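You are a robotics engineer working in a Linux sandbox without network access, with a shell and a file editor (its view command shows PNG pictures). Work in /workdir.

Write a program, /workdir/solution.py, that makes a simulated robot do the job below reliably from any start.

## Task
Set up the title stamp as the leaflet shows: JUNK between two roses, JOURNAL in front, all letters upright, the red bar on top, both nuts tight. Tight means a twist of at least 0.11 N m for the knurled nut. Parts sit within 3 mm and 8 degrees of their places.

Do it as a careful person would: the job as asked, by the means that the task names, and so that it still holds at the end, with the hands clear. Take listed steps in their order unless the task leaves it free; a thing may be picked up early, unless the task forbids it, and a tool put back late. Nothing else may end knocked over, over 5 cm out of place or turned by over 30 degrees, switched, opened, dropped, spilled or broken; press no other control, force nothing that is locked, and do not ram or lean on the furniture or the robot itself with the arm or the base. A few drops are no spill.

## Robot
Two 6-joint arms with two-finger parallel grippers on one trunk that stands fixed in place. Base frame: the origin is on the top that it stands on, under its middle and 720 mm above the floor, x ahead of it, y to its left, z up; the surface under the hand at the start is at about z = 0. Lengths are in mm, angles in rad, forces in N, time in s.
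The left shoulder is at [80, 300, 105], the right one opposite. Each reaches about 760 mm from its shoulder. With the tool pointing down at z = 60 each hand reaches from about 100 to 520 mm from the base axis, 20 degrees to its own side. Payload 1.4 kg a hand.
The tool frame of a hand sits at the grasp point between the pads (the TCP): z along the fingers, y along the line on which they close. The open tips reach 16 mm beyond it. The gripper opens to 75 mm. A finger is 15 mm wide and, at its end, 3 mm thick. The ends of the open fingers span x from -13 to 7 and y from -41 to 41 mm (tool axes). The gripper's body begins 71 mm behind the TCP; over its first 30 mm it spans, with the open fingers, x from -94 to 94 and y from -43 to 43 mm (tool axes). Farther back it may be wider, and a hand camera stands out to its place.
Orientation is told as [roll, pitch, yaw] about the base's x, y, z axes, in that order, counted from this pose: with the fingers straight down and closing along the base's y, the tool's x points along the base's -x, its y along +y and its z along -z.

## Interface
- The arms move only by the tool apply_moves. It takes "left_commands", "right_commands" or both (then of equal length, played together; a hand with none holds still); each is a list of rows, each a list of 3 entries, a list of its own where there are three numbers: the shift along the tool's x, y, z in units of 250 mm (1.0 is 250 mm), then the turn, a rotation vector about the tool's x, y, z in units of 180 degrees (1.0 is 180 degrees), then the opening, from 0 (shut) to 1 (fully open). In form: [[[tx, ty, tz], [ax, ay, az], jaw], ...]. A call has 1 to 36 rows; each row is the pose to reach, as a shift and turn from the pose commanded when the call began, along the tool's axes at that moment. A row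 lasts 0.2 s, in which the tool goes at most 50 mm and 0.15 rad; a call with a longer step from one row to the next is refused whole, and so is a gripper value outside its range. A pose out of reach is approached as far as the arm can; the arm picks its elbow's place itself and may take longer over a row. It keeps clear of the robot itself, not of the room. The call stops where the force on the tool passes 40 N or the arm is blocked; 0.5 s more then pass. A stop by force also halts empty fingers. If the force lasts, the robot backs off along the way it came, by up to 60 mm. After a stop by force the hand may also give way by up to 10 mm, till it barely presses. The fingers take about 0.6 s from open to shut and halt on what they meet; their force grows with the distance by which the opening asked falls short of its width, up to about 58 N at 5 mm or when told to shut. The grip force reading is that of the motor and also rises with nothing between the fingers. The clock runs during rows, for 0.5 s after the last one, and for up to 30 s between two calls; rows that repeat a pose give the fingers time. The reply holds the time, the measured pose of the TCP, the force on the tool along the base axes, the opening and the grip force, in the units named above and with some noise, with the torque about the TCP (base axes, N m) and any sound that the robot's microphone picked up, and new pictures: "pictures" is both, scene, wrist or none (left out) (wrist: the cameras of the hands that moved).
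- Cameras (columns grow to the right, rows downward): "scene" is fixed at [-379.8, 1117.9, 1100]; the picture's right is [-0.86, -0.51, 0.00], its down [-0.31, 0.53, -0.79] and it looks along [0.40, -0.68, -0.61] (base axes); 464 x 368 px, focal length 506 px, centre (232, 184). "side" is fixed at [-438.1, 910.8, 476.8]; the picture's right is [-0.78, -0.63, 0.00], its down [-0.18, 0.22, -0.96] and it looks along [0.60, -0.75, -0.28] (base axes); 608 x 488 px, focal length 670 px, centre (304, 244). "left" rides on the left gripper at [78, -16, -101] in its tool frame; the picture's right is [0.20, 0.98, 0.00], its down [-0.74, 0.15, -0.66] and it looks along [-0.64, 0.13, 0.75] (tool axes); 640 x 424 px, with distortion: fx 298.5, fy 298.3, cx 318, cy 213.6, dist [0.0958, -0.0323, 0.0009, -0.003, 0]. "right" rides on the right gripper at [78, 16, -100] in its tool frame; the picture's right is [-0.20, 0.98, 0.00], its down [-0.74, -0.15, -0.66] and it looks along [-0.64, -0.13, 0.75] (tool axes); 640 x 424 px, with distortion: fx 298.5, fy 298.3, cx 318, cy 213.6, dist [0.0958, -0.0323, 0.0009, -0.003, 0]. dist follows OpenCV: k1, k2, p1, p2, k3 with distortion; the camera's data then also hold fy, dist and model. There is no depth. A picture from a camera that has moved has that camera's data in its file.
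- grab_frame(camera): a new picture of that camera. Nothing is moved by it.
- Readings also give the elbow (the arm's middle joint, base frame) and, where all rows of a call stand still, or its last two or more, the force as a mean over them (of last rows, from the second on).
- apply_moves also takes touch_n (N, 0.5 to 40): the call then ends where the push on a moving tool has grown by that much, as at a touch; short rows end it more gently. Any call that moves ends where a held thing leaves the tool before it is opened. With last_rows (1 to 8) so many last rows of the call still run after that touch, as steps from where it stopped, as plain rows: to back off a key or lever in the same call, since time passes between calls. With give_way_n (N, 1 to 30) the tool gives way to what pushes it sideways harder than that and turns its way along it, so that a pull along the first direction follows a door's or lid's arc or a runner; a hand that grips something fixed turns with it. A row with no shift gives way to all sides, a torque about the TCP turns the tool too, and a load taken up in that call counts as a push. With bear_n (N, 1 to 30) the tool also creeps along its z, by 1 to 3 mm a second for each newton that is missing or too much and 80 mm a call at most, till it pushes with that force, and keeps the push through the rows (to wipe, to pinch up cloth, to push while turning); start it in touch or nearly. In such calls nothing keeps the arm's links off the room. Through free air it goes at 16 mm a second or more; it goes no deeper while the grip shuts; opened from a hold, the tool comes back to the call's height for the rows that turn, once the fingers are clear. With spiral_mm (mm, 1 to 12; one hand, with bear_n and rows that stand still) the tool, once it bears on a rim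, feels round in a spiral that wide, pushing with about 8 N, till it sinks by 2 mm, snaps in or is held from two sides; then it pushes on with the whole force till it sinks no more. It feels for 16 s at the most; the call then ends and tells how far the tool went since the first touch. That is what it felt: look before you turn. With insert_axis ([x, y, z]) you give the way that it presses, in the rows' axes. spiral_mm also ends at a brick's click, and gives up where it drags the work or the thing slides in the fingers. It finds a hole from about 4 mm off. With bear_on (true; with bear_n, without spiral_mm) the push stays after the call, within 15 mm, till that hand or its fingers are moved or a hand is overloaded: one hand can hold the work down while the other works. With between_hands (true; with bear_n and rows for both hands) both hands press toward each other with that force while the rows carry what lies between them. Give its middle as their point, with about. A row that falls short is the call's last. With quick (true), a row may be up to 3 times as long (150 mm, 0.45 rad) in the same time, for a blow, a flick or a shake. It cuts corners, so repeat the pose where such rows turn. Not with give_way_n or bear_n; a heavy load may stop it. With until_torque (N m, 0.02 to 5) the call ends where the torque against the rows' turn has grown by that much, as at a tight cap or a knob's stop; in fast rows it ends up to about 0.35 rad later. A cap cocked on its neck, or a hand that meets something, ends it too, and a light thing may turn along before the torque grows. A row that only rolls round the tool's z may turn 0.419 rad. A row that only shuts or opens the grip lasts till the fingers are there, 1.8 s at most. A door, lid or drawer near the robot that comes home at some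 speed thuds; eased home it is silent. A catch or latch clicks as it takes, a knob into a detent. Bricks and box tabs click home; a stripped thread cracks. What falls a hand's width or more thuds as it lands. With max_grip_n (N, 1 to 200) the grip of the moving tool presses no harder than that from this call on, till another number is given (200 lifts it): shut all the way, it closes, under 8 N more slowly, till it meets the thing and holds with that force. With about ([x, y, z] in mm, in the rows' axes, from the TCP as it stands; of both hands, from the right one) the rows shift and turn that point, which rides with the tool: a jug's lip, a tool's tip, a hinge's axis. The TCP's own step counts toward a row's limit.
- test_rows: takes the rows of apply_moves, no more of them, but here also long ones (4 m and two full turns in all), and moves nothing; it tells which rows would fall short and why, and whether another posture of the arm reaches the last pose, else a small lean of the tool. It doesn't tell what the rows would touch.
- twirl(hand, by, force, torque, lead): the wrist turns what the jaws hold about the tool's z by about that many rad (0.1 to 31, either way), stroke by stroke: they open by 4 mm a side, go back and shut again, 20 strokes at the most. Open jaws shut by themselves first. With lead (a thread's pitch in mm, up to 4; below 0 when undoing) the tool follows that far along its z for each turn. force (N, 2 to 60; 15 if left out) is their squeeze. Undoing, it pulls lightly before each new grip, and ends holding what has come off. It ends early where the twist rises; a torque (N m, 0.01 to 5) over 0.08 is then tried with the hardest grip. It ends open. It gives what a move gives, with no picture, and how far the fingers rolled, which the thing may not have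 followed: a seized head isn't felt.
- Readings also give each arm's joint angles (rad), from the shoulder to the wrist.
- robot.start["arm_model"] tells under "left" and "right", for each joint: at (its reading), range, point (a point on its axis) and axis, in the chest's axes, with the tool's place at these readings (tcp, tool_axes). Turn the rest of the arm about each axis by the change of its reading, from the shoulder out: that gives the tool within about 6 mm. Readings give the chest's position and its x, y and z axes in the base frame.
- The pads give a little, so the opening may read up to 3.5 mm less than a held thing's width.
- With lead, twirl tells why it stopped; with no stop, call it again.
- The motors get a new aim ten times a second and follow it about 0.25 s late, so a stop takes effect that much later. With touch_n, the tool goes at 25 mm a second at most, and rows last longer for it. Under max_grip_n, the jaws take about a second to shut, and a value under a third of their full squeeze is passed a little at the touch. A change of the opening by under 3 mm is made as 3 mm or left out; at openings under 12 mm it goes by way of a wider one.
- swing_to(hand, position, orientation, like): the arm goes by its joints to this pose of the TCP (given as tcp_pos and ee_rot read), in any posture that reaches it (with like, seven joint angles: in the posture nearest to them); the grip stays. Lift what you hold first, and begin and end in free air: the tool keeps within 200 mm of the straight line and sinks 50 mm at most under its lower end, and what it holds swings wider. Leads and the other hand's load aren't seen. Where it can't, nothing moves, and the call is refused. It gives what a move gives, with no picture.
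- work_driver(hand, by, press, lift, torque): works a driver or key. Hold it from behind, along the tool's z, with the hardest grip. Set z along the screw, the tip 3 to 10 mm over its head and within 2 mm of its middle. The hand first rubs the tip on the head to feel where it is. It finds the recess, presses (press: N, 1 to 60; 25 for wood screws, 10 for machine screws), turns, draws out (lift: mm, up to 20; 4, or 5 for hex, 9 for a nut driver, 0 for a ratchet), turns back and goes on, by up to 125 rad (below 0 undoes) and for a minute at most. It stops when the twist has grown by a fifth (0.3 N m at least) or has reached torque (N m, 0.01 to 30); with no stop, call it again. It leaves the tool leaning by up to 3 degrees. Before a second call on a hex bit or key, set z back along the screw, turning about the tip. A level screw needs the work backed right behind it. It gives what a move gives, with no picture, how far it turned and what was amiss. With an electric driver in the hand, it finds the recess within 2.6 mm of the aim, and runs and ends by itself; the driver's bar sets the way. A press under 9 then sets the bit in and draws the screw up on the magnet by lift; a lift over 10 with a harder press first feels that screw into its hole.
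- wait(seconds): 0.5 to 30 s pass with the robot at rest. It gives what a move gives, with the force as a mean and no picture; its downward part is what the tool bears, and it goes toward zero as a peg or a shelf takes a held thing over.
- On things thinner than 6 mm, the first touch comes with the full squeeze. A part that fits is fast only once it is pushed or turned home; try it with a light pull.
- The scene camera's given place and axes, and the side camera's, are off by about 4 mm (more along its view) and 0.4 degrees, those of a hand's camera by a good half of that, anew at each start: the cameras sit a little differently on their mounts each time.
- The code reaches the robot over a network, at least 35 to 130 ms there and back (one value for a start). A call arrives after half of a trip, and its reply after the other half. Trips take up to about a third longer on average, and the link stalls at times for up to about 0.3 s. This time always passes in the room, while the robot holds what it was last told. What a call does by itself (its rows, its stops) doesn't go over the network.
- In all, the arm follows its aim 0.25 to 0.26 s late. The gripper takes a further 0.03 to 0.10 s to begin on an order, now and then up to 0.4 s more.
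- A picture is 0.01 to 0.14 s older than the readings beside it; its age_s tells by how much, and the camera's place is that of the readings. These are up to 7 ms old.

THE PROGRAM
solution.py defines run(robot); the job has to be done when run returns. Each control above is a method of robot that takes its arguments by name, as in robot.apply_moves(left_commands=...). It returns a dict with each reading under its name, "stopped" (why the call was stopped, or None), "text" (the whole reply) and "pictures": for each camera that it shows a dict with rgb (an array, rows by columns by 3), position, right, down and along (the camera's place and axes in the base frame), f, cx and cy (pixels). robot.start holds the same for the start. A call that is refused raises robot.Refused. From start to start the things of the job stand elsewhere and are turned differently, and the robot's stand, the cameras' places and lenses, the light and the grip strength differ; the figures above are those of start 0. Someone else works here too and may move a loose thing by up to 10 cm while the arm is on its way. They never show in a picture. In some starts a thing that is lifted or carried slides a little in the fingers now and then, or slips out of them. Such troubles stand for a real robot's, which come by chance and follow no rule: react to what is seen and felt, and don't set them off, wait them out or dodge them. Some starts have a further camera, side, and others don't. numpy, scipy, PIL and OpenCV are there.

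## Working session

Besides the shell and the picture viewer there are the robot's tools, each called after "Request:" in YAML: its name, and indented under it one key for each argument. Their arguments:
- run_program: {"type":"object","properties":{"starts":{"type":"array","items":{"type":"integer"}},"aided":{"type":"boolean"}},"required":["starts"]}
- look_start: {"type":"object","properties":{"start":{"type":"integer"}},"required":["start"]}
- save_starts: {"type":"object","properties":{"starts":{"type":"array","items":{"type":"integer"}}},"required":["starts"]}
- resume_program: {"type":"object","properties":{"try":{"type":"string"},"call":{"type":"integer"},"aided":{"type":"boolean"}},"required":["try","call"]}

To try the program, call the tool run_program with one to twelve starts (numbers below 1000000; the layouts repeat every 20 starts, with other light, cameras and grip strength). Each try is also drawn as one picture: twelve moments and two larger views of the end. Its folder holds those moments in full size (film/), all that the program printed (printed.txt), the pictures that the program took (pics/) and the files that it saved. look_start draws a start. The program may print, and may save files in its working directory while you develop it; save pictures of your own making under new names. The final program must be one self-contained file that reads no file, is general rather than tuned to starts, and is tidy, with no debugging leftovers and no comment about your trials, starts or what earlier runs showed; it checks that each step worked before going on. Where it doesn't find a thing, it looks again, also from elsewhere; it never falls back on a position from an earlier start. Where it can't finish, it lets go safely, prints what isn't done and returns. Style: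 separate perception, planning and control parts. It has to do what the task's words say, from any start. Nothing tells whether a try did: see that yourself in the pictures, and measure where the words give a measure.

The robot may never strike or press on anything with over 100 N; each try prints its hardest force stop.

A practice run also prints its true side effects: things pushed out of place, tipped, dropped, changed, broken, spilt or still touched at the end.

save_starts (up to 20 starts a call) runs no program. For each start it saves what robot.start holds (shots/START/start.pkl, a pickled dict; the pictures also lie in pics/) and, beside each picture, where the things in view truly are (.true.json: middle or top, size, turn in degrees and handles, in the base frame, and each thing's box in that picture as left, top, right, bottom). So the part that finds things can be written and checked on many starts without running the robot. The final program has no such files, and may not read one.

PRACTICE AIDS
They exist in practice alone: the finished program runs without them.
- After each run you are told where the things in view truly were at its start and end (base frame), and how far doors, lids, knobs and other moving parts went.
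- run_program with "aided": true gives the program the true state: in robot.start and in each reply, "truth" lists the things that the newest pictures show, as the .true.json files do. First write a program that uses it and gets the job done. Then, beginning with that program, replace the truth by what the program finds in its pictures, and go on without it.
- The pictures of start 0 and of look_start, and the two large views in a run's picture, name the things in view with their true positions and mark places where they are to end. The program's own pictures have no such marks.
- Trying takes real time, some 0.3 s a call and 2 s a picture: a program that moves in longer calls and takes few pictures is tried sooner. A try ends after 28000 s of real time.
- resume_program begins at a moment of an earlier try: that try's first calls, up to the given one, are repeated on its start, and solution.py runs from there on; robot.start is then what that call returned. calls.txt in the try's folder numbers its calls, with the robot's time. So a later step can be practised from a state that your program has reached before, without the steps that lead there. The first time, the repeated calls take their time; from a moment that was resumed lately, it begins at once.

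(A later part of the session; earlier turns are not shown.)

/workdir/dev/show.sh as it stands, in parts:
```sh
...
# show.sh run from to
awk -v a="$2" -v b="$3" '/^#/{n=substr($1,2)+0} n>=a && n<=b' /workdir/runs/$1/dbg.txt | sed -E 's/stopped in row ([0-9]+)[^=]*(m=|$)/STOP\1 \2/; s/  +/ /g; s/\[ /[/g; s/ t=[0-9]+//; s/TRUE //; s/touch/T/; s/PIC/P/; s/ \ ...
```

```bash
cd /workdir; for s in 1114 1118 1119 1113; do echo "=== $s"; grep -n "SETBACK" runs/030_start$s/dbg.txt; awk '/^== knurled/{on=1; print; next} on && /m=/{print}' runs/030_start$s/dbg.txt | sed -E 's/stopped in row ([0-9]+)[^=]*(m=|$)/STOP\1 \2/; s/  +/ /g; s/\[ /[/g; s/ t=[0-9]+//; s/TRUE //; s/touch/T/; s/PIC/P/; s/ \]/]/g; s/, /,/g' | cut -c1-185; done; python3 - <<'EOF'
import pickle
D=pickle.load(open('/workdir/runs/030_start1114/log.pkl','rb'))
print([t for t in D['log'][-3]['r'].get('truth',[])][:2])
EOF
```

```text
=== 1114
== knurled nut left [104.9 155.7 17.] -> [-0.1 81.9 70.5] tilt 0>0 slant 0>0 w24+14 cost 1.0 holder [-0.2 -0.1 -0.] wall 472
#424 l P [105.9 155.5 47.4] y=0 [0.1 0.] F=[0.3,0.5,-1.2] w=23.0 m=[105.4 155.5 30.] d=[0.6 0.5 0.5] tilt 0 vs 0
#425 l P [1.2 80.9 108.2] y=-59 [-0.1 0.5] F=[0.2,-0.3,-1.3] w=23.0 m=[0.9 81.4 90.7] d=[0.1 -0.3 -0.2] tilt 0 vs 0
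#426 l T P [-2.4 83.2 86.2] y=-60 [-0. 0.1] F=[1.8,-0.7,0.1] w=23.0 m=[-2.6 83.6 68.8] d=[0.6 0.4 -0.3] tilt 0 vs 0
#427 l T P [0.4 81.5 84.9] y=-60 [-0. -0.] F=[-1.9,1.0,-0.8] w=23.0 m=[0.1 81.9 67.5] d=[-0.1 0.1 -0.] tilt 1 vs 0
#428 l T P [0.8 81.4 84.8] y=-60 [-0. -0.] F=[-1.9,1.9,-0.9] w=23.0 m=[0.6 81.8 67.4] d=[0.4 0.2 0.1] tilt 0 vs 0
#429 l T P [0.8 81.5 84.8] y=-60 [0.1 0.] F=[0.2,0.2,-1.0] w=23.0 m=[0.6 81.9 67.4] d=[0.5 0.1 0.1] tilt 0 vs 0
#430 l T P [0.2 82.2 84.3] y=-60 [0.1 0.2] F=[1.7,-2.3,-0.1] w=23.0 m=[-0. 82.6 66.8] d=[0. 0.4 -0.3] tilt 0 vs 0
#431 l T P [0.2 81.8 76.8] y=-60 [0.1 -0.] F=[-0.5,1.6,0.4] w=23.0 m=[-0. 82.2 59.3] d=[0. -0.2 0.2] tilt 0 vs 0
== knurled nut right [106. -137.1 17.] -> [0.1 -82. 70.5] tilt 0>0 slant 0>0 w24+14 cost 1.4 holder [-0.3 0. 0.3] wall 652
#508 r P [106.6 -136.8 47.] y=60 [-0. -0.1] F=[-0.2,-1.0,-1.1] w=22.6 m=[107.2 -135.7 28.1] d=[-0.2 -0.3 0.4] tilt 0 vs 0
#509 r P [-0.7 -82.4 108.5] y=61 [0.1 -0.] F=[1.1,0.6,-1.0] w=22.6 m=[-0.1 -81.3 89.6] d=[0.1 -0.7 0.9] tilt 0 vs 0
#510 r T P [-3. -84.3 88.7] y=60 [-0.2 0.1] F=[0.7,1.0,1.1] w=22.6 m=[-2.4 -83.3 69.9] d=[-0.6 -0.7 0.6] tilt 0 vs 0
#511 r T P [-0.8 -82.5 86.7] y=60 [-0.1 -0.4] F=[-0.9,-0.5,0.8] w=22.6 m=[-0.1 -81.3 67.9] d=[0.2 -0.6 0.6] tilt 1 vs 0
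#512 r T P [0.6 -82.7 84.5] y=60 [0. -0.] F=[0.6,0.4,-0.7] w=22.6 m=[1.2 -81.6 65.6] d=[-0.2 -0.4 0.9] tilt 0 vs 0
#513 r T P [0.8 -82.7 85.1] y=60 [0. -0.] F=[0.8,0.4,-0.4] w=22.6 m=[1.4 -81.6 66.3] d=[-0.4 -0.4 1.2] tilt 0 vs 0
#514 r T P [0.6 -83.1 85.7] y=60 [0. -0.] F=[0.4,-0.3,-1.7] w=22.6 m=[1.2 -82. 66.8] d=[-0.2 -0. 0.7] tilt 0 vs 0
#515 r T P [-0.1 -83.9 86.7] y=60 [-0. -0.1] F=[2.4,2.3,0.1] w=22.6 m=[0.5 -82.8 67.8] d=[-0.5 -0.2 0.7] tilt 0 vs 0
#516 r T P [-0.7 -83.9 86.5] y=61 [-0. -0.1] F=[-0.8,-1.4,-1.6] w=22.6 m=[-0.1 -82.8 67.6] d=[0.1 -0.2 0.9] tilt 0 vs 0
#517 r T P [-1.1 -83.3 77.7] y=61 [-0.1 -0.2] F=[1.4,0.5,0.7] w=21.7 m=[-0.5 -82.2 58.8] d=[0.5 0.2 0.7] tilt 0 vs 0
=== 1118
== knurled nut left [115.2 166.1 17.] -> [-0. 82.1 70.5] tilt 0>0 slant 0>0 w24+14 cost 2.1 holder [-0. 0.1 0.] wall 405
#251 l P [115.2 166. 45.9] y=-90 [-0.2 0.1] F=[0.7,0.5,-2.2] w=21.8 m=[115.1 165.1 28.8] d=[-0.1 -0.1 -0.3] tilt 0 vs 0
#252 l P [-1.7 82.4 107.9] y=-61 [-0.2 -0.1] F=[2.0,-2.6,-0.6] w=21.8 m=[-1.3 81.6 90.8] d=[0.3 0.4 0.7] tilt 0 vs 0
#253 l T P [-2.6 83.3 85.7] y=-61 [-0.2 -0.3] F=[0.7,-1.4,0.4] w=21.8 m=[-2.1 82.3 68.6] d=[0.1 -0.4 -0.1] tilt 0 vs 0
#254 l T P [-1.4 82.8 85.] y=-61 [0. -0.1] F=[-1.7,1.3,-1.1] w=21.8 m=[-1. 81.9 67.9] d=[-0. 0.1 0.6] tilt 0 vs 0
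#255 l T P [-0.6 83.4 84.4] y=-60 [0.2 -0.] F=[-1.1,0.9,-0.6] w=21.8 m=[-0. 82.7 67.3] d=[0.1 0.4 0.2] tilt 0 vs 0
#256 l T P [-0.2 82.9 76.3] y=-60 [0.1 -0.2] F=[0.8,-0.9,2.7] w=21.8 m=[0.3 82. 59.2] d=[-0.3 -0.1 0.3] tilt 0 vs 0
== knurled nut right [105. -155.8 17.] -> [-0.4 -81.9 70.5] tilt 0>0 slant 0>0 w24+14 cost 1.4 holder [-0.3 0.1 -0.1] wall 615
#331 r P [105.6 -155.6 46.1] y=0 [-0.1 0.] F=[0.3,0.4,-1.5] w=22.9 m=[106.2 -155.6 28.3] d=[-0.2 0.6 0.2] tilt 0 vs 0
#332 r P [0.5 -81.3 108.1] y=60 [0.1 -0.2] F=[1.5,1.6,0.5] w=22.9 m=[0.8 -80.8 90.3] d=[0.2 -0.2 0.2] tilt 1 vs 0
#333 r T P [-3. -84.7 86.2] y=60 [0.1 -0.] F=[1.3,-0.3,0.5] w=22.9 m=[-2.7 -84.2 68.4] d=[-0.3 0.2 0.1] tilt 0 vs 0
#334 r T P [-1.5 -83.3 85.3] y=60 [0.1 -0.] F=[-1.2,-2.2,-0.6] w=22.9 m=[-1.3 -82.8 67.5] d=[0.3 -0.2 -0.] tilt 0 vs 0
#335 r T P [-0.6 -82.2 85.4] y=60 [0. -0.1] F=[-1.9,-2.7,-1.2] w=22.9 m=[-0.3 -81.7 67.6] d=[0.3 -0.3 -0.1] tilt 0 vs 0
#336 r T P [-0.5 -82.3 85.] y=60 [0.1 -0.] F=[1.7,1.9,-1.0] w=22.9 m=[-0.3 -81.7 67.1] d=[0.3 -0.3 0.4] tilt 0 vs 0
#337 r T P [-1.4 -82.1 85.4] y=60 [-0.1 -0.3] F=[1.3,0.4,-0.1] w=22.9 m=[-1.1 -81.5 67.6] d=[0.1 -0.5 -0.1] tilt 1 vs 0
#338 r T P [-2.1 -82.7 84.8] y=60 [-0.1 -0.2] F=[-0.7,-0.5,-0.9] w=22.9 m=[-1.7 -82.2 67.] d=[-0.3 0.2 0.5] tilt 0 vs 0
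#339 r T P [-1.2 -81.9 85.7] y=60 [-0.1 -0.4] F=[-1.2,-1.7,-2.0] w=22.9 m=[-0.8 -81.3 67.9] d=[-0.2 -0.7 -0.4] tilt 1 vs 0
#340 r T P [-0.9 -82.3 78.1] y=60 [-0.2 -0.1] F=[-1.2,-0.9,1.1] w=22.9 m=[-0.6 -81.8 60.2] d=[-0.4 -0.2 0.3] tilt 0 vs 0
=== 1119
== knurled nut left [95. 167.9 17.] -> [-0. 82.1 70.5] tilt 0>0 slant 0>0 w24+14 cost 2.1 holder [-0.1 0.1 -0.] wall 452
#267 l P [93.6 168.1 47.4] y=-30 [-0.2 -0.] F=[-0.1,-1.4,-2.1] w=21.8 m=[93.8 167.9 30.1] d=[0.1 0.1 0.4] tilt 0 vs 0
#268 l P [0.7 81.3 107.3] y=-60 [-0.3 0.2] F=[-1.4,0.0,-1.8] w=21.8 m=[0.8 81. 89.9] d=[0.2 0. -0.4] tilt 0 vs 0
#269 l T P [-1.6 85.1 87.5] y=-60 [-0.1 0.2] F=[0.8,0.7,0.2] w=21.8 m=[-1.4 84.8 70.2] d=[0.4 0.2 0.3] tilt 0 vs 0
#270 l T P [0.1 84.2 85.3] y=-60 [0.2 -0.3] F=[0.1,-0.7,0.9] w=21.8 m=[0.3 83.8 67.9] d=[-0.3 0.1 -0.4] tilt 0 vs 0
#271 l T P [-0.2 84.7 84.4] y=-60 [0.1 -0.1] F=[0.4,-1.2,0.0] w=21.8 m=[-0. 84.4 67.1] d=[0. -0.4 -0.6] tilt 0 vs 0
#272 l T P [-0.2 83.1 84.3] y=-60 [0.2 -0.2] F=[-1.4,1.9,-0.9] w=21.8 m=[0. 82.7 67.] d=[-0. 0.3 -0.5] tilt 0 vs 0
#273 l T P [-0.6 82.3 76.8] y=-61 [-0.1 0.] F=[-0.3,-0.5,3.5] w=21.8 m=[-0.4 82. 59.5] d=[0.4 0. 0.] tilt 0 vs 0
== knurled nut right [86.1 -138. 17.] -> [-0.3 -82. 70.5] tilt 0>0 slant 0>0 w24+14 cost 1.3 holder [-0.4 -0. 0.1] wall 662
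#350 r P [86.9 -138. 47.5] y=30 [-0.1 -0.1] F=[-1.2,0.0,-2.0] w=22.2 m=[86.7 -138.2 28.6] d=[0.3 0.2 -0.1] tilt 0 vs 0
#351 r P [-0.9 -81.8 113.7] y=60 [-0.1 -0.5] F=[-1.9,-1.5,-1.2] w=22.2 m=[-1. -82. 94.8] d=[1. 0. -0.3] tilt 1 vs 1
#352 r P [-0.7 -82.4 110.5] y=60 [0. 0.3] F=[0.8,-0.5,-0.6] w=22.2 m=[-0.9 -82.8 91.6] d=[0.9 -0.2 -0.1] tilt 0 vs 0
#353 r T P [-0.8 -82.8 86.6] y=60 [0. 0.4] F=[-0.6,0.5,1.2] w=22.2 m=[-1. -83.2 67.7] d=[-0. 0.2 -0.2] tilt 0 vs 0
#354 r T P [0.3 -82.4 84.9] y=60 [-0. 0.1] F=[-2.3,-0.5,-0.9] w=22.2 m=[0.1 -82.8 66.] d=[0.9 0.8 -0.5] tilt 0 vs 0
#355 r T P [1. -81.7 85.7] y=60 [-0.1 -0.1] F=[-1.5,-1.0,-0.9] w=22.2 m=[0.9 -82. 66.8] d=[0.1 -0. -0.3] tilt 0 vs 0
#356 r T P [0.4 -82.1 86.] y=60 [-0.1 -0.1] F=[1.5,1.4,-0.2] w=22.2 m=[0.3 -82.3 67.1] d=[0.7 0.4 -0.6] tilt 0 vs 0
#357 r T P [0.3 -82.1 86.] y=60 [-0.1 -0.1] F=[2.0,2.5,-0.2] w=22.2 m=[0.2 -82.4 67.1] d=[0.8 0.4 -0.6] tilt 0 vs 0
#358 r T P [-0.1 -82.6 86.9] y=60 [-0. 0.1] F=[-0.3,-1.3,-1.2] w=22.2 m=[-0.3 -82.9 68.] d=[0.3 -0.1 -0.5] tilt 0 vs 0
#359 r T P [-0.2 -82.1 87.] y=60 [-0. 0.] F=[-1.6,-1.1,-0.2] w=22.2 m=[-0.3 -82.4 68.] d=[0.3 0.4 -0.5] tilt 0 vs 0
#360 r T P [-0.7 -82.1 78.5] y=60 [-0.1 -0.1] F=[1.0,0.3,4.7] w=22.2 m=[-0.8 -82.3 59.6] d=[-0.2 0.3 -0.1] tilt 0 vs 0
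=== 1113
== knurled nut left [105.1 155.8 17.] -> [-0.1 82. 70.5] tilt 0>0 slant 0>0 w24+14 cost 2.7 holder [-0.1 0. -0.] wall 433
#254 l P [106.2 154.8 46.3] y=-60 [0. 0.2] F=[-0.4,-0.4,-1.3] w=21.7 m=[105.9 155.2 27.8] d=[0.1 -0.2 -0.3] tilt 1 vs 0
#255 l P [-0.2 81.1 108.1] y=-61 [-0.2 0.2] F=[2.8,-3.0,0.1] w=21.7 m=[-0.5 81.5 89.5] d=[-0.5 0.5 -0.] tilt 1 vs 0
#256 l T P [-1.2 82.1 86.2] y=-61 [-0.2 0.1] F=[2.3,-2.6,-0.1] w=21.7 m=[-1.5 82.5 67.7] d=[0.4 0.5 -0.2] tilt 1 vs 0
#257 l T P [0.6 81.9 87.8] y=-60 [0.2 -0.1] F=[-1.2,0.8,-0.1] w=21.7 m=[0.4 82.3 69.3] d=[-0.4 -0.3 0.2] tilt 1 vs 0
#258 l T P [0.4 82. 86.9] y=-60 [0.2 -0.1] F=[-0.2,0.6,0.3] w=21.7 m=[0.2 82.4 68.4] d=[-0.2 -0.5 0.1] tilt 1 vs 0
#259 l T P [0.3 82.2 85.4] y=-60 [0.2 -0.] F=[-0.3,0.0,1.0] w=21.7 m=[0.1 82.7 66.9] d=[-0.1 0.3 0.6] tilt 1 vs 0
#260 l T P [-0.1 81.2 85.9] y=-60 [-0.2 0.2] F=[-0.3,-0.6,0.1] w=21.7 m=[-0.4 81.6 67.4] d=[0.4 0.4 0.1] tilt 1 vs 0
#261 l T P [-1.2 82.7 84.4] y=-60 [-0.2 0.5] F=[1.9,-2.7,-0.1] w=21.7 m=[-1.6 83.2 65.9] d=[0.5 -0.2 0.6] tilt 0 vs 1
#262 l T P [-0. 82.8 86.1] y=-60 [0.1 -0.] F=[2.1,-3.7,-0.2] w=21.7 m=[-0.2 83.2 67.6] d=[0.2 -0.2 -0.1] tilt 1 vs 0
#263 l T P [-0.4 83.2 82.6] y=-60 [0.1 -0.2] F=[1.1,-2.5,2.0] w=21.7 STOP2 m=[-0.6 83.6 64.1] d=[-0.4 0.4 0.4] tilt 1 vs 0
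#264 l P [0.4 81.3 108.7] y=-60 [0.1 -0.] F=[-2.3,2.1,-0.6] w=21.7 m=[0.2 81.7 90.2] d=[-0.2 0.3 0.3] tilt 1 vs 0
#265 l T P [-0.7 82.1 86.8] y=-60 [0.1 0.3] F=[0.7,-1.7,-0.1] w=21.7 m=[-1. 82.6 68.3] d=[-0. 0.4 0.2] tilt 1 vs 0
#266 l T P [-0.8 81.4 85.8] y=-60 [-0.2 0.1] F=[0.8,-1.4,-0.6] w=21.7 m=[-1.1 81.8 67.3] d=[0.1 0.2 0.2] tilt 1 vs 0
#267 l T P [-0.8 81.4 85.8] y=-60 [-0.2 0.1] F=[-0.4,-0.4,-0.1] w=21.7 m=[-1.1 81.8 67.3] d=[0. 0.2 0.2] tilt 1 vs 0
#268 l T P [-0.3 82.3 84.8] y=-60 [0.1 -0.1] F=[1.6,-0.5,-1.0] w=21.7 m=[-0.5 82.7 66.3] d=[0.5 0.3 0.2] tilt 1 vs 0
#269 l T P [-0.1 82. 80.4] y=-60 [0.1 -0.2] F=[-0.1,0.7,0.5] w=21.7 m=[-0.3 82.4 61.9] d=[0.3 -0.4 0.6] tilt 1 vs 0
#270 l bear_ spira P [-0.1 81.6 76.4] y=-61 [0.9 0.2] F=[2.2,-1.7,8.3] w=21.7 {'the left tool went since the first T': [-0.1,-0.1,-1.3]} m=[-0.1 82.2 57.8] d=[0.1 -0.2 1.7] tilt 0 vs 1
== knurled nut right [105.1 -155.9 17.] -> [-0.2 -81.9 70.5] tilt 0>0 slant 0>0 w24+14 cost 1.1 holder [-0.3 0.1 0.] wall 715
#353 r P [106.5 -156.7 46.3] y=0 [-0.1 0.2] F=[0.0,-0.2,-2.0] w=23.0 m=[107.2 -156.7 29.1] d=[-0.1 -0.3 0.4] tilt 0 vs 0
#354 r P [-1.6 -81.6 108.7] y=30 [-0.1 0.4] F=[-0.8,-0.4,-2.5] w=23.0 m=[-1.1 -81.3 91.5] d=[0.1 -0.7 0.] tilt 0 vs 0
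#355 r T P [-1.9 -81.9 86.7] y=30 [-0.1 0.5] F=[0.5,-0.1,1.3] w=23.0 m=[-1.4 -81.7 69.4] d=[0.4 -0.3 0.1] tilt 0 vs 0
#356 r T P [-0.2 -81. 83.7] y=30 [-0.1 0.6] F=[-0.3,-0.1,-0.4] w=23.0 m=[0.2 -80.8 66.4] d=[-0.2 -0.2 0.1] tilt 0 vs 0
#357 r T P [0.2 -82.5 83.2] y=30 [0.1 0.5] F=[1.9,1.1,1.0] w=23.0 m=[0.7 -82.2 66.] d=[0.3 0.2 0.5] tilt 0 vs 0
#358 r T P [0.4 -82.4 84.2] y=30 [0.2 0.2] F=[1.8,-0.3,-0.9] w=23.0 m=[0.9 -82. 67.] d=[0.1 0. 0.5] tilt 1 vs 0
#359 r T P [0.1 -81.9 84.8] y=30 [0.2 0.1] F=[0.7,0.8,-1.0] w=23.0 m=[0.7 -81.5 67.6] d=[0.3 -0.5 -0.1] tilt 1 vs 0
#360 r T P [-0.8 -80.2 85.] y=31 [-0.1 0.1] F=[-0.6,0.0,-1.8] w=23.0 m=[-0.2 -79.9 67.7] d=[0.2 -0.1 -0.2] tilt 1 vs 0
#361 r T P [0.3 -79.9 85.1] y=31 [-0.1 0.3] F=[-2.9,-1.0,-0.4] w=23.0 m=[0.8 -79.7 67.8] d=[0.2 -0.4 -0.3] tilt 0 vs 0
#362 r T P [-1. -81.8 76.5] y=30 [-0.1 0.4] F=[0.3,0.4,1.5] w=23.0 STOP2 m=[-0.5 -81.5 59.3] d=[0.5 -0.5 0.2] tilt 0 vs 0
[{'name': 'rose stamp', 'centre': [246.0, 78.0, 27.0], 'size': [14.0, 14.0, 42.0], 'yaw': -180.0, 'tilt': 0, 'foot_top_z': [6.0, 48.0]}, {'name': 'letter j stamp', 'centre': [204.0, 87.0, 27.0], 'size': [14.0, 14.0, 42.0], 'yaw': -90.0, 'tilt': 0, 'foot_top_z': [6.0, 48.0]}]
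```

```bash
cd /workdir; ls runs/030_start1114/pics | grep png | sed -n '300,330p' | tr '\n' ' '; echo; grep PIC runs/030_start1114/dbg.txt | awk '{print $1 $3}' | sed -n '296,326p' | tr '\n' ' '; echo; ls runs/030_start1114/pics | tail -2; tail -2 runs/030_start1114/calls.txt; awk '{t=$2; if (t-p>5 && NR>440) print $0, t-p; p=t}' runs/029_start1114/calls.txt | head -60
```

```text
633_right.json
633_right.png
583 735.0 s apply_moves
584 736.6 s apply_moves
474 538.8 s apply_moves 17.3
495 579.7 s apply_moves 17.3
510 614.2 s apply_moves 17.2
541 678.0 s apply_moves 17.3
560 716.4 s apply_moves 17.3
576 751.6 s apply_moves 17.3
582 765.6 s apply_moves 5.1
587 781.2 s apply_moves 5.1
606 821.9 s apply_moves 17.3
621 855.9 s apply_moves 17.3
640 894.6 s apply_moves 17.3
732 1058.3 s apply_moves 8
773 1133.8 s apply_moves 16.8
789 1162.9 s apply_moves 6.2
829 1242.6 s apply_moves 5.4
846 1273.3 s apply_moves 5.1
921 1395.6 s apply_moves 6.9
925 1403.7 s apply_moves 5.1
```

```bash
cd /workdir; cat > solution.py <<'EOF'
def run(robot):
    s = robot.start
    print(s["text"][:1500])
    for t in s.get("truth", []):
        print(t)
    r = robot.grab_frame(camera="left")
    for t in r.get("truth", []):
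        if "nut" in t["name"] or "bar" in t["name"]:
            print(t)
    robot.grab_frame(camera="scene")
    try:
        robot.grab_frame(camera="side")
    except robot.Refused as e:
        print(e)
EOF
```

```text
(no output)
```

Request:
resume_program:
  try: "029_start1114"
  call: 474
  aided: true

```text
start 1114: the program ran to its end; ended at 539 s after 3 calls; force stops 0; side effects: ts nut0 is still touched; picture: runs/031_start1114/film.png
truly, at the start (base frame, mm): rose stamp middle [260.0, 325.0, 27.0], turned -90.0 degrees; letter j stamp middle [200.0, 325.0, 27.0], turned -90.0 degrees; letter u stamp middle [200.0, -265.0, 27.0], turned 0.0 degrees; letter n stamp middle [200.0, 225.0, 27.0], turned 0.0 degrees; letter k stamp middle [260.0, -265.0, 27.0], turned -90.0 degrees; rose stamp middle [200.0, -165.0, 27.0], turned -180.0 degrees; letter j stamp middle [200.0, -215.0, 27.0], turned -90.0 degrees; letter o stamp middle [200.0, 275.0, 27.0], turned -90.0 degrees; letter u stamp middle [260.0, 175.0, 27.0], turned -180.0 degrees; letter r stamp middle [260.0, -115.0, 27.0], turned -90.0 degrees; letter n stamp middle [260.0, 275.0, 27.0], turned 0.0 degrees; letter a stamp middle [200.0, 175.0, 27.0], turned -90.0 degrees; letter l stamp middle [260.0, -165.0, 27.0], turned -90.0 degrees; pressure bar middle [359.0, 33.0, 29.0], turned -98.0 degrees; knurled nut middle [330.0, 186.0, 12.0], turned -90.0 degrees; knurled nut middle [331.0, -107.0, 12.0], turned -19.0 degrees
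truly, at the end (base frame, mm): rose stamp middle [246.0, 78.0, 27.0], turned 180.0 degrees; letter j stamp middle [204.0, 87.0, 27.0], turned -90.0 degrees; letter u stamp middle [204.0, 49.0, 27.0], turned -90.0 degrees; letter n stamp middle [204.0, 11.0, 27.0], turned -90.0 degrees; letter j stamp middle [246.0, 58.0, 27.0], turned -90.0 degrees; letter o stamp middle [204.0, 68.0, 27.0], turned -91.0 degrees; letter u stamp middle [246.0, 40.0, 27.0], turned -90.0 degrees; letter r stamp middle [204.0, 30.0, 27.0], turned -90.0 degrees; letter a stamp middle [204.0, -8.0, 27.0], turned -90.0 degrees; letter l stamp middle [204.0, -27.0, 27.0], turned -90.0 degrees; pressure bar middle [224.0, 31.0, 65.0], turned -90.0 degrees; knurled nut middle [223.0, 115.0, 70.0], turned -150.0 degrees; knurled nut middle [331.0, -107.0, 12.0], turned -19.0 degrees; stamp frame middle [225.0, 30.0, 35.0], turned -90.0 degrees; project board middle [260.0, 30.0, 8.0], turned -90.0 degrees; letter e stamp middle [260.0, 225.0, 27.0], turned -90.0 degrees
top_z': [6.0, 48.0]}
{'name': 'letter j stamp', 'centre': [204.0, 87.0, 27.0], 'size': [14.0, 14.0, 42.0], 'yaw': -90.0, 'tilt': 0, 'foot_top_z': [6.0, 48.0]}
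{'name': 'letter u stamp', 'centre': [204.0, 49.0, 27.0], 'size': [14.0, 14.0, 42.0], 'yaw': -90.0, 'tilt': 0, 'foot_top_z': [6.0, 48.0]}
{'name': 'letter n stamp', 'centre': [204.0, 11.0, 27.0], 'size': [14.0, 14.0, 42.0], 'yaw': -90.0, 'tilt': 0, 'foot_top_z': [6.0, 48.0]}
{'name': 'letter k stamp', 'centre': [246.0, 1.0, 27.0], 'size': [14.0, 14.0, 42.0], 'yaw': -90.0, 'tilt': 0, 'foot_top_z': [6.0, 48.0]}
{'name': 'rose stamp', 'centre': [246.0, -18.0, 27.0], 'size': [14.0, 14.0, 42.0], 'yaw': -90.0, 'tilt': 0, 'foot_top_z': [6.0, 48.0]}
{'name': 'letter j stamp', 'centre': [246.0, 58.0, 27.0], 'size': [14.0, 14.0, 42.0], 'yaw': -90.0, 'tilt': 0, 'foot_top_z': [6.0, 48.0]}
{'name': 'letter o stamp', 'centre': [204.0, 68.0, 27.0], 'size': [14.0, 14.0, 42.0], 'yaw': -91.0, 'tilt': 0, 'foot_top_z': [6.0, 48.0]}
{'name': 'letter u stamp', 'centre': [246.0, 40.0, 27.0], 'size': [14.0, 14.0, 42.0], 'yaw': -90.0, 'tilt': 0, 'foot_top_z': [6.0, 48.0]}
{'name': 'letter r stamp', 'centre': [204.0, 30.0, 27.0], 'size': [14.0, 14.0, 42.0], 'yaw': -90.0, 'tilt': 0, 'foot_top_z': [6.0, 48.0]}
{'name': 'letter n stamp', 'centre': [246.0, 21.0, 27.0], 'size': [14.0, 14.0, 42.0], 'yaw': -90.0, 'tilt': 0, 'foot_top_z': [6.0, 48.0]}
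{'name': 'letter a stamp', 'centre': [204.0, -8.0, 27.0], 'size': [14.0, 14.0, 42.0], 'yaw': -90.0, 'tilt': 0, 'foot_top_z': [6.0, 48.0]}
{'name': 'letter l stamp', 'centre': [204.0, -27.0, 27.0], 'size': [14.0, 14.0, 42.0], 'yaw': -90.0, 'tilt': 0, 'foot_top_z': [6.0, 48.0]}
{'name': 'pressure bar', 'centre': [224.0, 31.0, 65.0], 'size': [190.0, 34.0, 34.0], 'yaw': -90.0, 'tilt': 0, 'foot_top_z': [48.0, 82.0]}
{'name': 'knurled nut', 'centre': [223.0, 115.0, 70.0], 'size': [24.0, 24.0, 11.0], 'yaw': -150.0, 'tilt': 2, 'foot_top_z': [64.0, 76.0]}
{'name': 'knurled nut', 'centre': [331.0, -107.0, 12.0], 'size': [24.0, 24.0, 11.0], 'yaw': -19.0, 'tilt': 0, 'foot_top_z': [6.0, 17.0]}
{'name': 'pressure bar', 'centre': [224.0, 31.0, 65.0], 'size': [190.0, 34.0, 34.0], 'yaw': -90.0, 'tilt': 0, 'foot_top_z': [48.0, 82.0]}
{'name': 'knurled nut', 'centre': [223.0, 115.0, 70.0], 'size': [24.0, 24.0, 11.0], 'yaw': -150.0, 'tilt': 2, 'foot_top_z': [64.0, 76.0]}
{'name': 'knurled nut', 'centre': [331.0, -107.0, 12.0], 'size': [24.0, 24.0, 11.0], 'yaw': -19.0, 'tilt': 0, 'foot_top_z': [6.0, 17.0]}
```

```bash
cd /workdir; cp dev/solution_final_v1.py solution.py; cat src/d_kit.py; cat src/m_scene.py
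```

```text
# ======================================================================================
# Perception: where the camera is
# ======================================================================================

TABLE = Box.standing(0, 0, (900, 900), 0, -50)
MAT = Box.standing(np.mean(MAT_X), 0, (np.ptp(MAT_X) / 2, MAT_Y[1]), MAT_Z, -50)
EASEL = Box(pose((EASEL_X, 0, 0)) @ turned((0, EASEL_LEAN, 0)) @ pose((50, 0, 150)), (50, 230, 190))
STUD_BOXES = [Box.standing(0, y, (radius, radius), top) for y in (STUD_Y, -STUD_Y)
              for radius, top in ((SHOULDER_R, SHOULDER_Z), (THREAD_R, STUD_Z))]
WOODEN_BOXES = [Box.standing(*block) for block in BLOCKS] + [Box.standing(x, y, RACK_HALF, RACK_Z) for x, y in RACKS]
FIXED_BOXES = STUD_BOXES + WOODEN_BOXES + [Box.standing(0, 0, HOLDER_HALF, HOLDER_Z)]
GROUND = [TABLE, MAT]


def grid_edges():
    rows = []
    for x, y in itertools.product(GRID_X, GRID_Y):
        if x + 20 < MAT_X[1]:
            rows += edge_line((x, y, MAT_Z), (x + 20, y, MAT_Z), (0, 1, 0), LINE, 20)
        if y + 20 < MAT_Y[1]:
            rows += edge_line((x, y, MAT_Z), (x, y + 20, MAT_Z), (1, 0, 0), LINE, 20)
    return np.array(rows)


GRID_EDGES = grid_edges()


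def kit_edges(view, holder, obstacles, with_grid=True):
    """The edges of the mat, the holder and the racks that the view should show."""
    eye = view.camera[:3, 3]
    parts = [edge_rectangle(np.mean(MAT_X), 0, MAT_Z, (np.ptp(MAT_X) / 2, MAT_Y[1]), BLUE, 14)]
    parts.append(moved_edges(holder.edges(eye), holder.pose))
    parts += [slab_edges(edge_rectangle(x, y, RACK_Z, RACK_HALF, WOOD), RACK_Z - MAT_Z, eye) for x, y in RACKS]
    edges = np.concatenate(parts + [GRID_EDGES] * with_grid)
    edges = edges[np.linalg.norm(edges[:, :3] - eye, axis=1) < 2.0 * eye[2]]
    edges = edges[view.sees(edges[:, :3])]
    seen = np.ones(len(edges), bool)
    for end in (1, -1):
        seen &= view.sees(edges[:, :3] + end * edges[:, 3:6], FIXED_BOXES + list(obstacles))
    return edges[seen]


def fit_camera(view, prior, holder, obstacles, with_grid=True):
    """Moves view.camera, known to within the covariance `prior`, to where the picture was taken."""
    start = view.camera
    sight = view, kit_edges(view, holder, obstacles, with_grid), np.eye(4)
    fit = EdgeFit([sight], lambda x: inverse(nudged(start, x)), prior)
    view.camera = nudged(start, fit.values)
    return fit


def colour_tints(image):
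    """How blue and how green each pixel is, whatever its brightness."""
    red, green, blue = np.moveaxis(image + 0.03, -1, 0)
    return np.stack([(blue - red) / (blue + red), 2 * (2 * green - red - blue) / (red + green + blue)], -1)


def find_kit(view):
    """Rough poses of the kit in the frame of the readings, by its colours; the best comes first."""
    cell, half = 2.5, 120
    centre = view.read[:2, 3] + 140 * view.read[:2, 2] / np.linalg.norm(view.read[:2, 2])
    steps = np.arange(-half, half + 1) * cell
    ground = np.stack(np.broadcast_arrays(centre[0] + steps[:, None], centre[1] + steps, 14.0), -1)
    pixels = view.pixels(carry(inverse(view.read), ground))
    valid = view.shows(pixels) & (np.linalg.norm(ground - view.read[:3, 3], axis=-1) < 1.8 * view.read[2, 3])
    tints = colour_tints(sample(cv2.GaussianBlur(view.image, (0, 0), 1.2), pixels))
    tints = np.clip(tints - np.median(tints[valid], 0), -0.5, 0.5)
    tints = ((tints - tints[valid].mean(0)) * valid[..., None]).astype(np.float32)
    found = []
    across = np.arange(-half - 100, half + 101) * cell, np.arange(-half - 200, half + 201) * cell
    for yaw in np.radians(np.arange(-24, 25, 3)):
        x = np.abs(np.cos(yaw) * across[0][:, None] + np.sin(yaw) * across[1] - np.mean(MAT_X))
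        y = np.abs(np.cos(yaw) * across[1] - np.sin(yaw) * across[0][:, None])
        along = np.cos(yaw) * across[0][:, None] + np.sin(yaw) * across[1]
        drawing = np.zeros(x.shape + (2,), np.float32) + np.float32((-0.3, 0))
        drawing[(x < np.ptp(MAT_X) / 2) & (y < MAT_Y[1])] = (0.3, 0)
        drawing[(np.abs(along) < HOLDER_HALF[0]) & (y < HOLDER_HALF[1])] = (0.05, 0.6)
        for rack_x, rack_y in RACKS:
            drawing[(np.abs(along - rack_x) < RACK_HALF[0]) & (np.abs(y - abs(rack_y)) < RACK_HALF[1])] = (-0.3, 0)
        _, score, _, (column, row) = cv2.minMaxLoc(cv2.matchTemplate(drawing, tints, cv2.TM_CCORR))
        place = centre - cell * np.array([row - 100, column - 200])
        found.append((score, level_pose(*place, 0, yaw)))
    return [kit for _, kit in sorted(found, key=lambda entry: -entry[0])]


class Tracker:
    """Kalman filter for how one arm's readings differ from the truth.

    Its state: the kit's pose, each joint's offset and how that changes with the joint's angle,
    the camera's offset on its mount, and each joint's play, which is forgotten as the joint moves.
    """
    KIT, OFFSET, SLOPE, MOUNT, PLAY = (slice(6 * i, 6 * i + 6) for i in range(5))
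    PLAY_SPREAD = np.radians([0.2, 0.15, 0.15, 0.2, 0.2, 0.3])

    def __init__(self, kinematics, kit):
        self.kinematics, self.kit = kinematics, kit
        self.angles = self.middle = kinematics.rest
        self.state = np.zeros(30)
        self.covariance = np.diag(np.r_[np.diag(spread((25, 25, 3), (0.3, 0.3, 4))), np.radians([1.5] * 6) ** 2,
                                        [0.008 ** 2] * 6, np.diag(spread(2.5, 0.3)), self.PLAY_SPREAD ** 2])

    def correct(self, read, angles, state=None):
        """The true pose, in the kit frame, of something on the hand with this pose by the readings."""
        state = self.state if state is None else state
        error = state[self.OFFSET] + state[self.SLOPE] * (angles - self.middle) + state[self.PLAY]
        bend = self.kinematics.forward(angles + error) @ inverse(self.kinematics.forward(angles))
        return inverse(nudged(self.kit, state[self.KIT])) @ bend @ read

    def camera(self, read, angles, state=None):
        state = self.state if state is None else state
        return self.correct(read, angles, state) @ nudged(np.eye(4), state[self.MOUNT])

    def readings_for(self, camera, nominal):
        """The joint readings at which the camera has this pose, and their margin to the limits."""
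        state = self.state
        tool = nudged(self.kit, state[self.KIT]) @ camera @ inverse(nominal @ nudged(np.eye(4), state[self.MOUNT]))
        angles = self.kinematics.solve(tool)
        if angles is None:
            return None, -1.0
        angles = angles - state[self.OFFSET] - state[self.SLOPE] * (angles - self.middle) - state[self.PLAY]
        return angles, self.kinematics.margin(angles)

    def _linearised(self, read, angles):
        guess = self.camera(read, angles)
        columns = [twist_to(guess, self.camera(read, angles, self.state + d)) for d in 1e-4 * np.eye(30)]
        return guess, np.transpose(columns) / 1e-4

    def predict(self, read, angles):
        """The camera's likely pose at these readings, and its covariance."""
        keep = np.ones(30)
        keep[self.PLAY] = 0.8 * np.exp(-np.abs(angles - self.angles) / 0.03)
        self.state, self.angles = self.state * keep, angles
        self.covariance = self.covariance * np.outer(keep, keep)
        self.covariance[self.PLAY, self.PLAY] += np.diag((1 - keep[self.PLAY] ** 2) * self.PLAY_SPREAD ** 2)
        guess, jacobian = self._linearised(read, angles)
        return guess, jacobian @ self.covariance @ jacobian.T

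    def learn(self, read, angles, camera, noise):
        before = self.state
        for _ in range(2):
            guess, jacobian = self._linearised(read, angles)
            gain = self.covariance @ jacobian.T @ np.linalg.inv(jacobian @ self.covariance @ jacobian.T + noise)
            self.state = before + gain @ (twist_to(guess, camera) + jacobian @ (self.state - before))
        self.covariance = self.covariance - gain @ jacobian @ self.covariance
        self.covariance = (self.covariance + self.covariance.T) / 2


def lock_on(view, kinematics):
    """A tracker from a first view of the holder, or None if the kit isn't found in it."""
    best = None
    for kit in find_kit(view)[:3]:
        view.camera = inverse(kit) @ view.read
        lever = np.eye(6)
        lever[:3, 3:] = np.cross(np.eye(3), view.camera[:3, :3] @ (0, 0.3, -1) * view.camera[2, 3]).T
        fit = fit_camera(view, lever @ spread((4, 4, 7), (2.5, 2.5, 1.5)) @ lever.T, Holder(), [], with_grid=False)
        if fit.count and (best is None or fit.score > best[0].score):
            best = fit, kit, view.camera
    if best is None:
        return None
    fit, kit, view.camera = best
    pockets = fit.met[fit.edges[:, 9] == DARK]
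    if fit.support < 0.6 or pockets.sum() < 30 or pockets.mean() < 0.7:
        return None
    fit = fit_camera(view, spread(2, 0.6), Holder(), [])
    tracker = Tracker(kinematics, kit)
    angles = view.angles[kinematics.joints]
    tracker.predict(view.read, angles)
    tracker.learn(view.read, angles, view.camera, 4 * fit.covariance + spread(0.1, 0.03))
    view.fitted = True
    return tracker


def locate(view, tracker, holder, obstacles):
    """Sets view.camera from the readings and the picture; view.fitted tells if the picture helped.

    The grid looks the same one square off, so a fit counts only if the other edges bear it out.
    """
    angles = view.angles[tracker.kinematics.joints]
    guess, covariance = tracker.predict(view.read, angles)

    def search_near():
        fit = fit_camera(view, 2 * covariance + spread(0.5, 0.15), holder, obstacles)
        solid = fit.met[fit.edges[:, 9] != LINE]
        return fit.count >= 30 and fit.support >= 0.35 and (len(solid) < 15 or solid.mean() > 0.45) and fit

    def search_far():
        fit_camera(view, 4 * covariance + spread((7, 7, 1), 0.3), holder, obstacles, with_grid=False)
        fit = fit_camera(view, spread(1.5, 0.4), holder, obstacles)
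        solid = fit.met[fit.edges[:, 9] != LINE]
        return fit.support >= 0.6 and solid.sum() >= 30 and solid.mean() > 0.7 and fit

    for search in (search_near, search_far) if covariance[:2, :2].trace() < 2.5 ** 2 else (search_far, search_near):
        view.camera = guess
        found = search()
        if found:
            tracker.learn(view.read, angles, view.camera, 4 * found.covariance + spread(0.1, 0.03))
            view.fitted = True
            return
    view.camera = guess


# ======================================================================================
# What is known of the loose things
# ======================================================================================

class Scene:
    """The loose things where they were last seen, and those that have gone from there."""

    def __init__(self):
        self.holder, self.things, self.missing = Holder(), [], []

    def all_of(self, kind):
        return [thing for thing in self.things if isinstance(thing, kind)]

    def near(self, kind, point, radius):
        return next((thing for thing in self.all_of(kind) if plan_distance(thing.middle(), point) < radius), None)

    def is_complete(self):
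        """Whether all the parts of the title stamp have been seen."""
        glyphs = collections.Counter(stamp.glyph for stamp in self.all_of(Stamp))
        return not collections.Counter(BACK_ROW + FRONT_ROW) - glyphs and self.all_of(Bar) and self.all_of(Nut)[1:]

    def boxes(self, but=None):
        return boxes_of(thing for thing in self.things if thing is not but)

    def obstacles(self, but=None):
        return FIXED_BOXES + self.boxes(but)

    def locate(self, thing, view):
        return thing.locate(view, self.obstacles(but=thing))

    def forget(self, thing):
        self.things.remove(thing)
        self.missing.append(thing)

    def fallen(self, kind=Thing):
        return [thing for thing in self.all_of(kind) if not thing.is_upright()]

    def check_stamps(self, views, point):
        """Forgets the standing stamps round a point whose labels don't show where they should."""
        for stamp in self.all_of(Stamp):
            if stamp.glyph and plan_distance(stamp.middle(), point) < 45:
                label = carry(stamp.pose, 1.2 * LABEL_GRID[::5])
                clear = [view for view in views if view.sees(label, self.obstacles(but=stamp)).all()]
                if clear and not any(self.locate(stamp, view) for view in clear):
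                    self.forget(stamp)

    def add(self, thing):
        """Enters a thing that has been found, unless it is known, and strikes off the missing one that it may be."""
        if any(np.linalg.norm(known.middle() - thing.middle()) < 10 for known in self.all_of(type(thing))):
            return
        self.things.append(thing)
        alike = [other for other in self.missing if other.is_made_up_for_by(thing)]
        if alike:
            former = min(alike, key=lambda other: plan_distance(other.middle(), thing.middle()))
            self.missing.remove(former)
            thing.inherit(former)

    def take_in(self, view):
        """Enters the things that one picture shows standing as they should."""
        found = [Stamp(label.pose, label.glyph) for label in find_labels(view)] + flat_nuts(view, self.obstacles())
        if not self.all_of(Bar):
            found += find_bars([view], self.boxes())
        for thing in found:
            self.add(thing)
```

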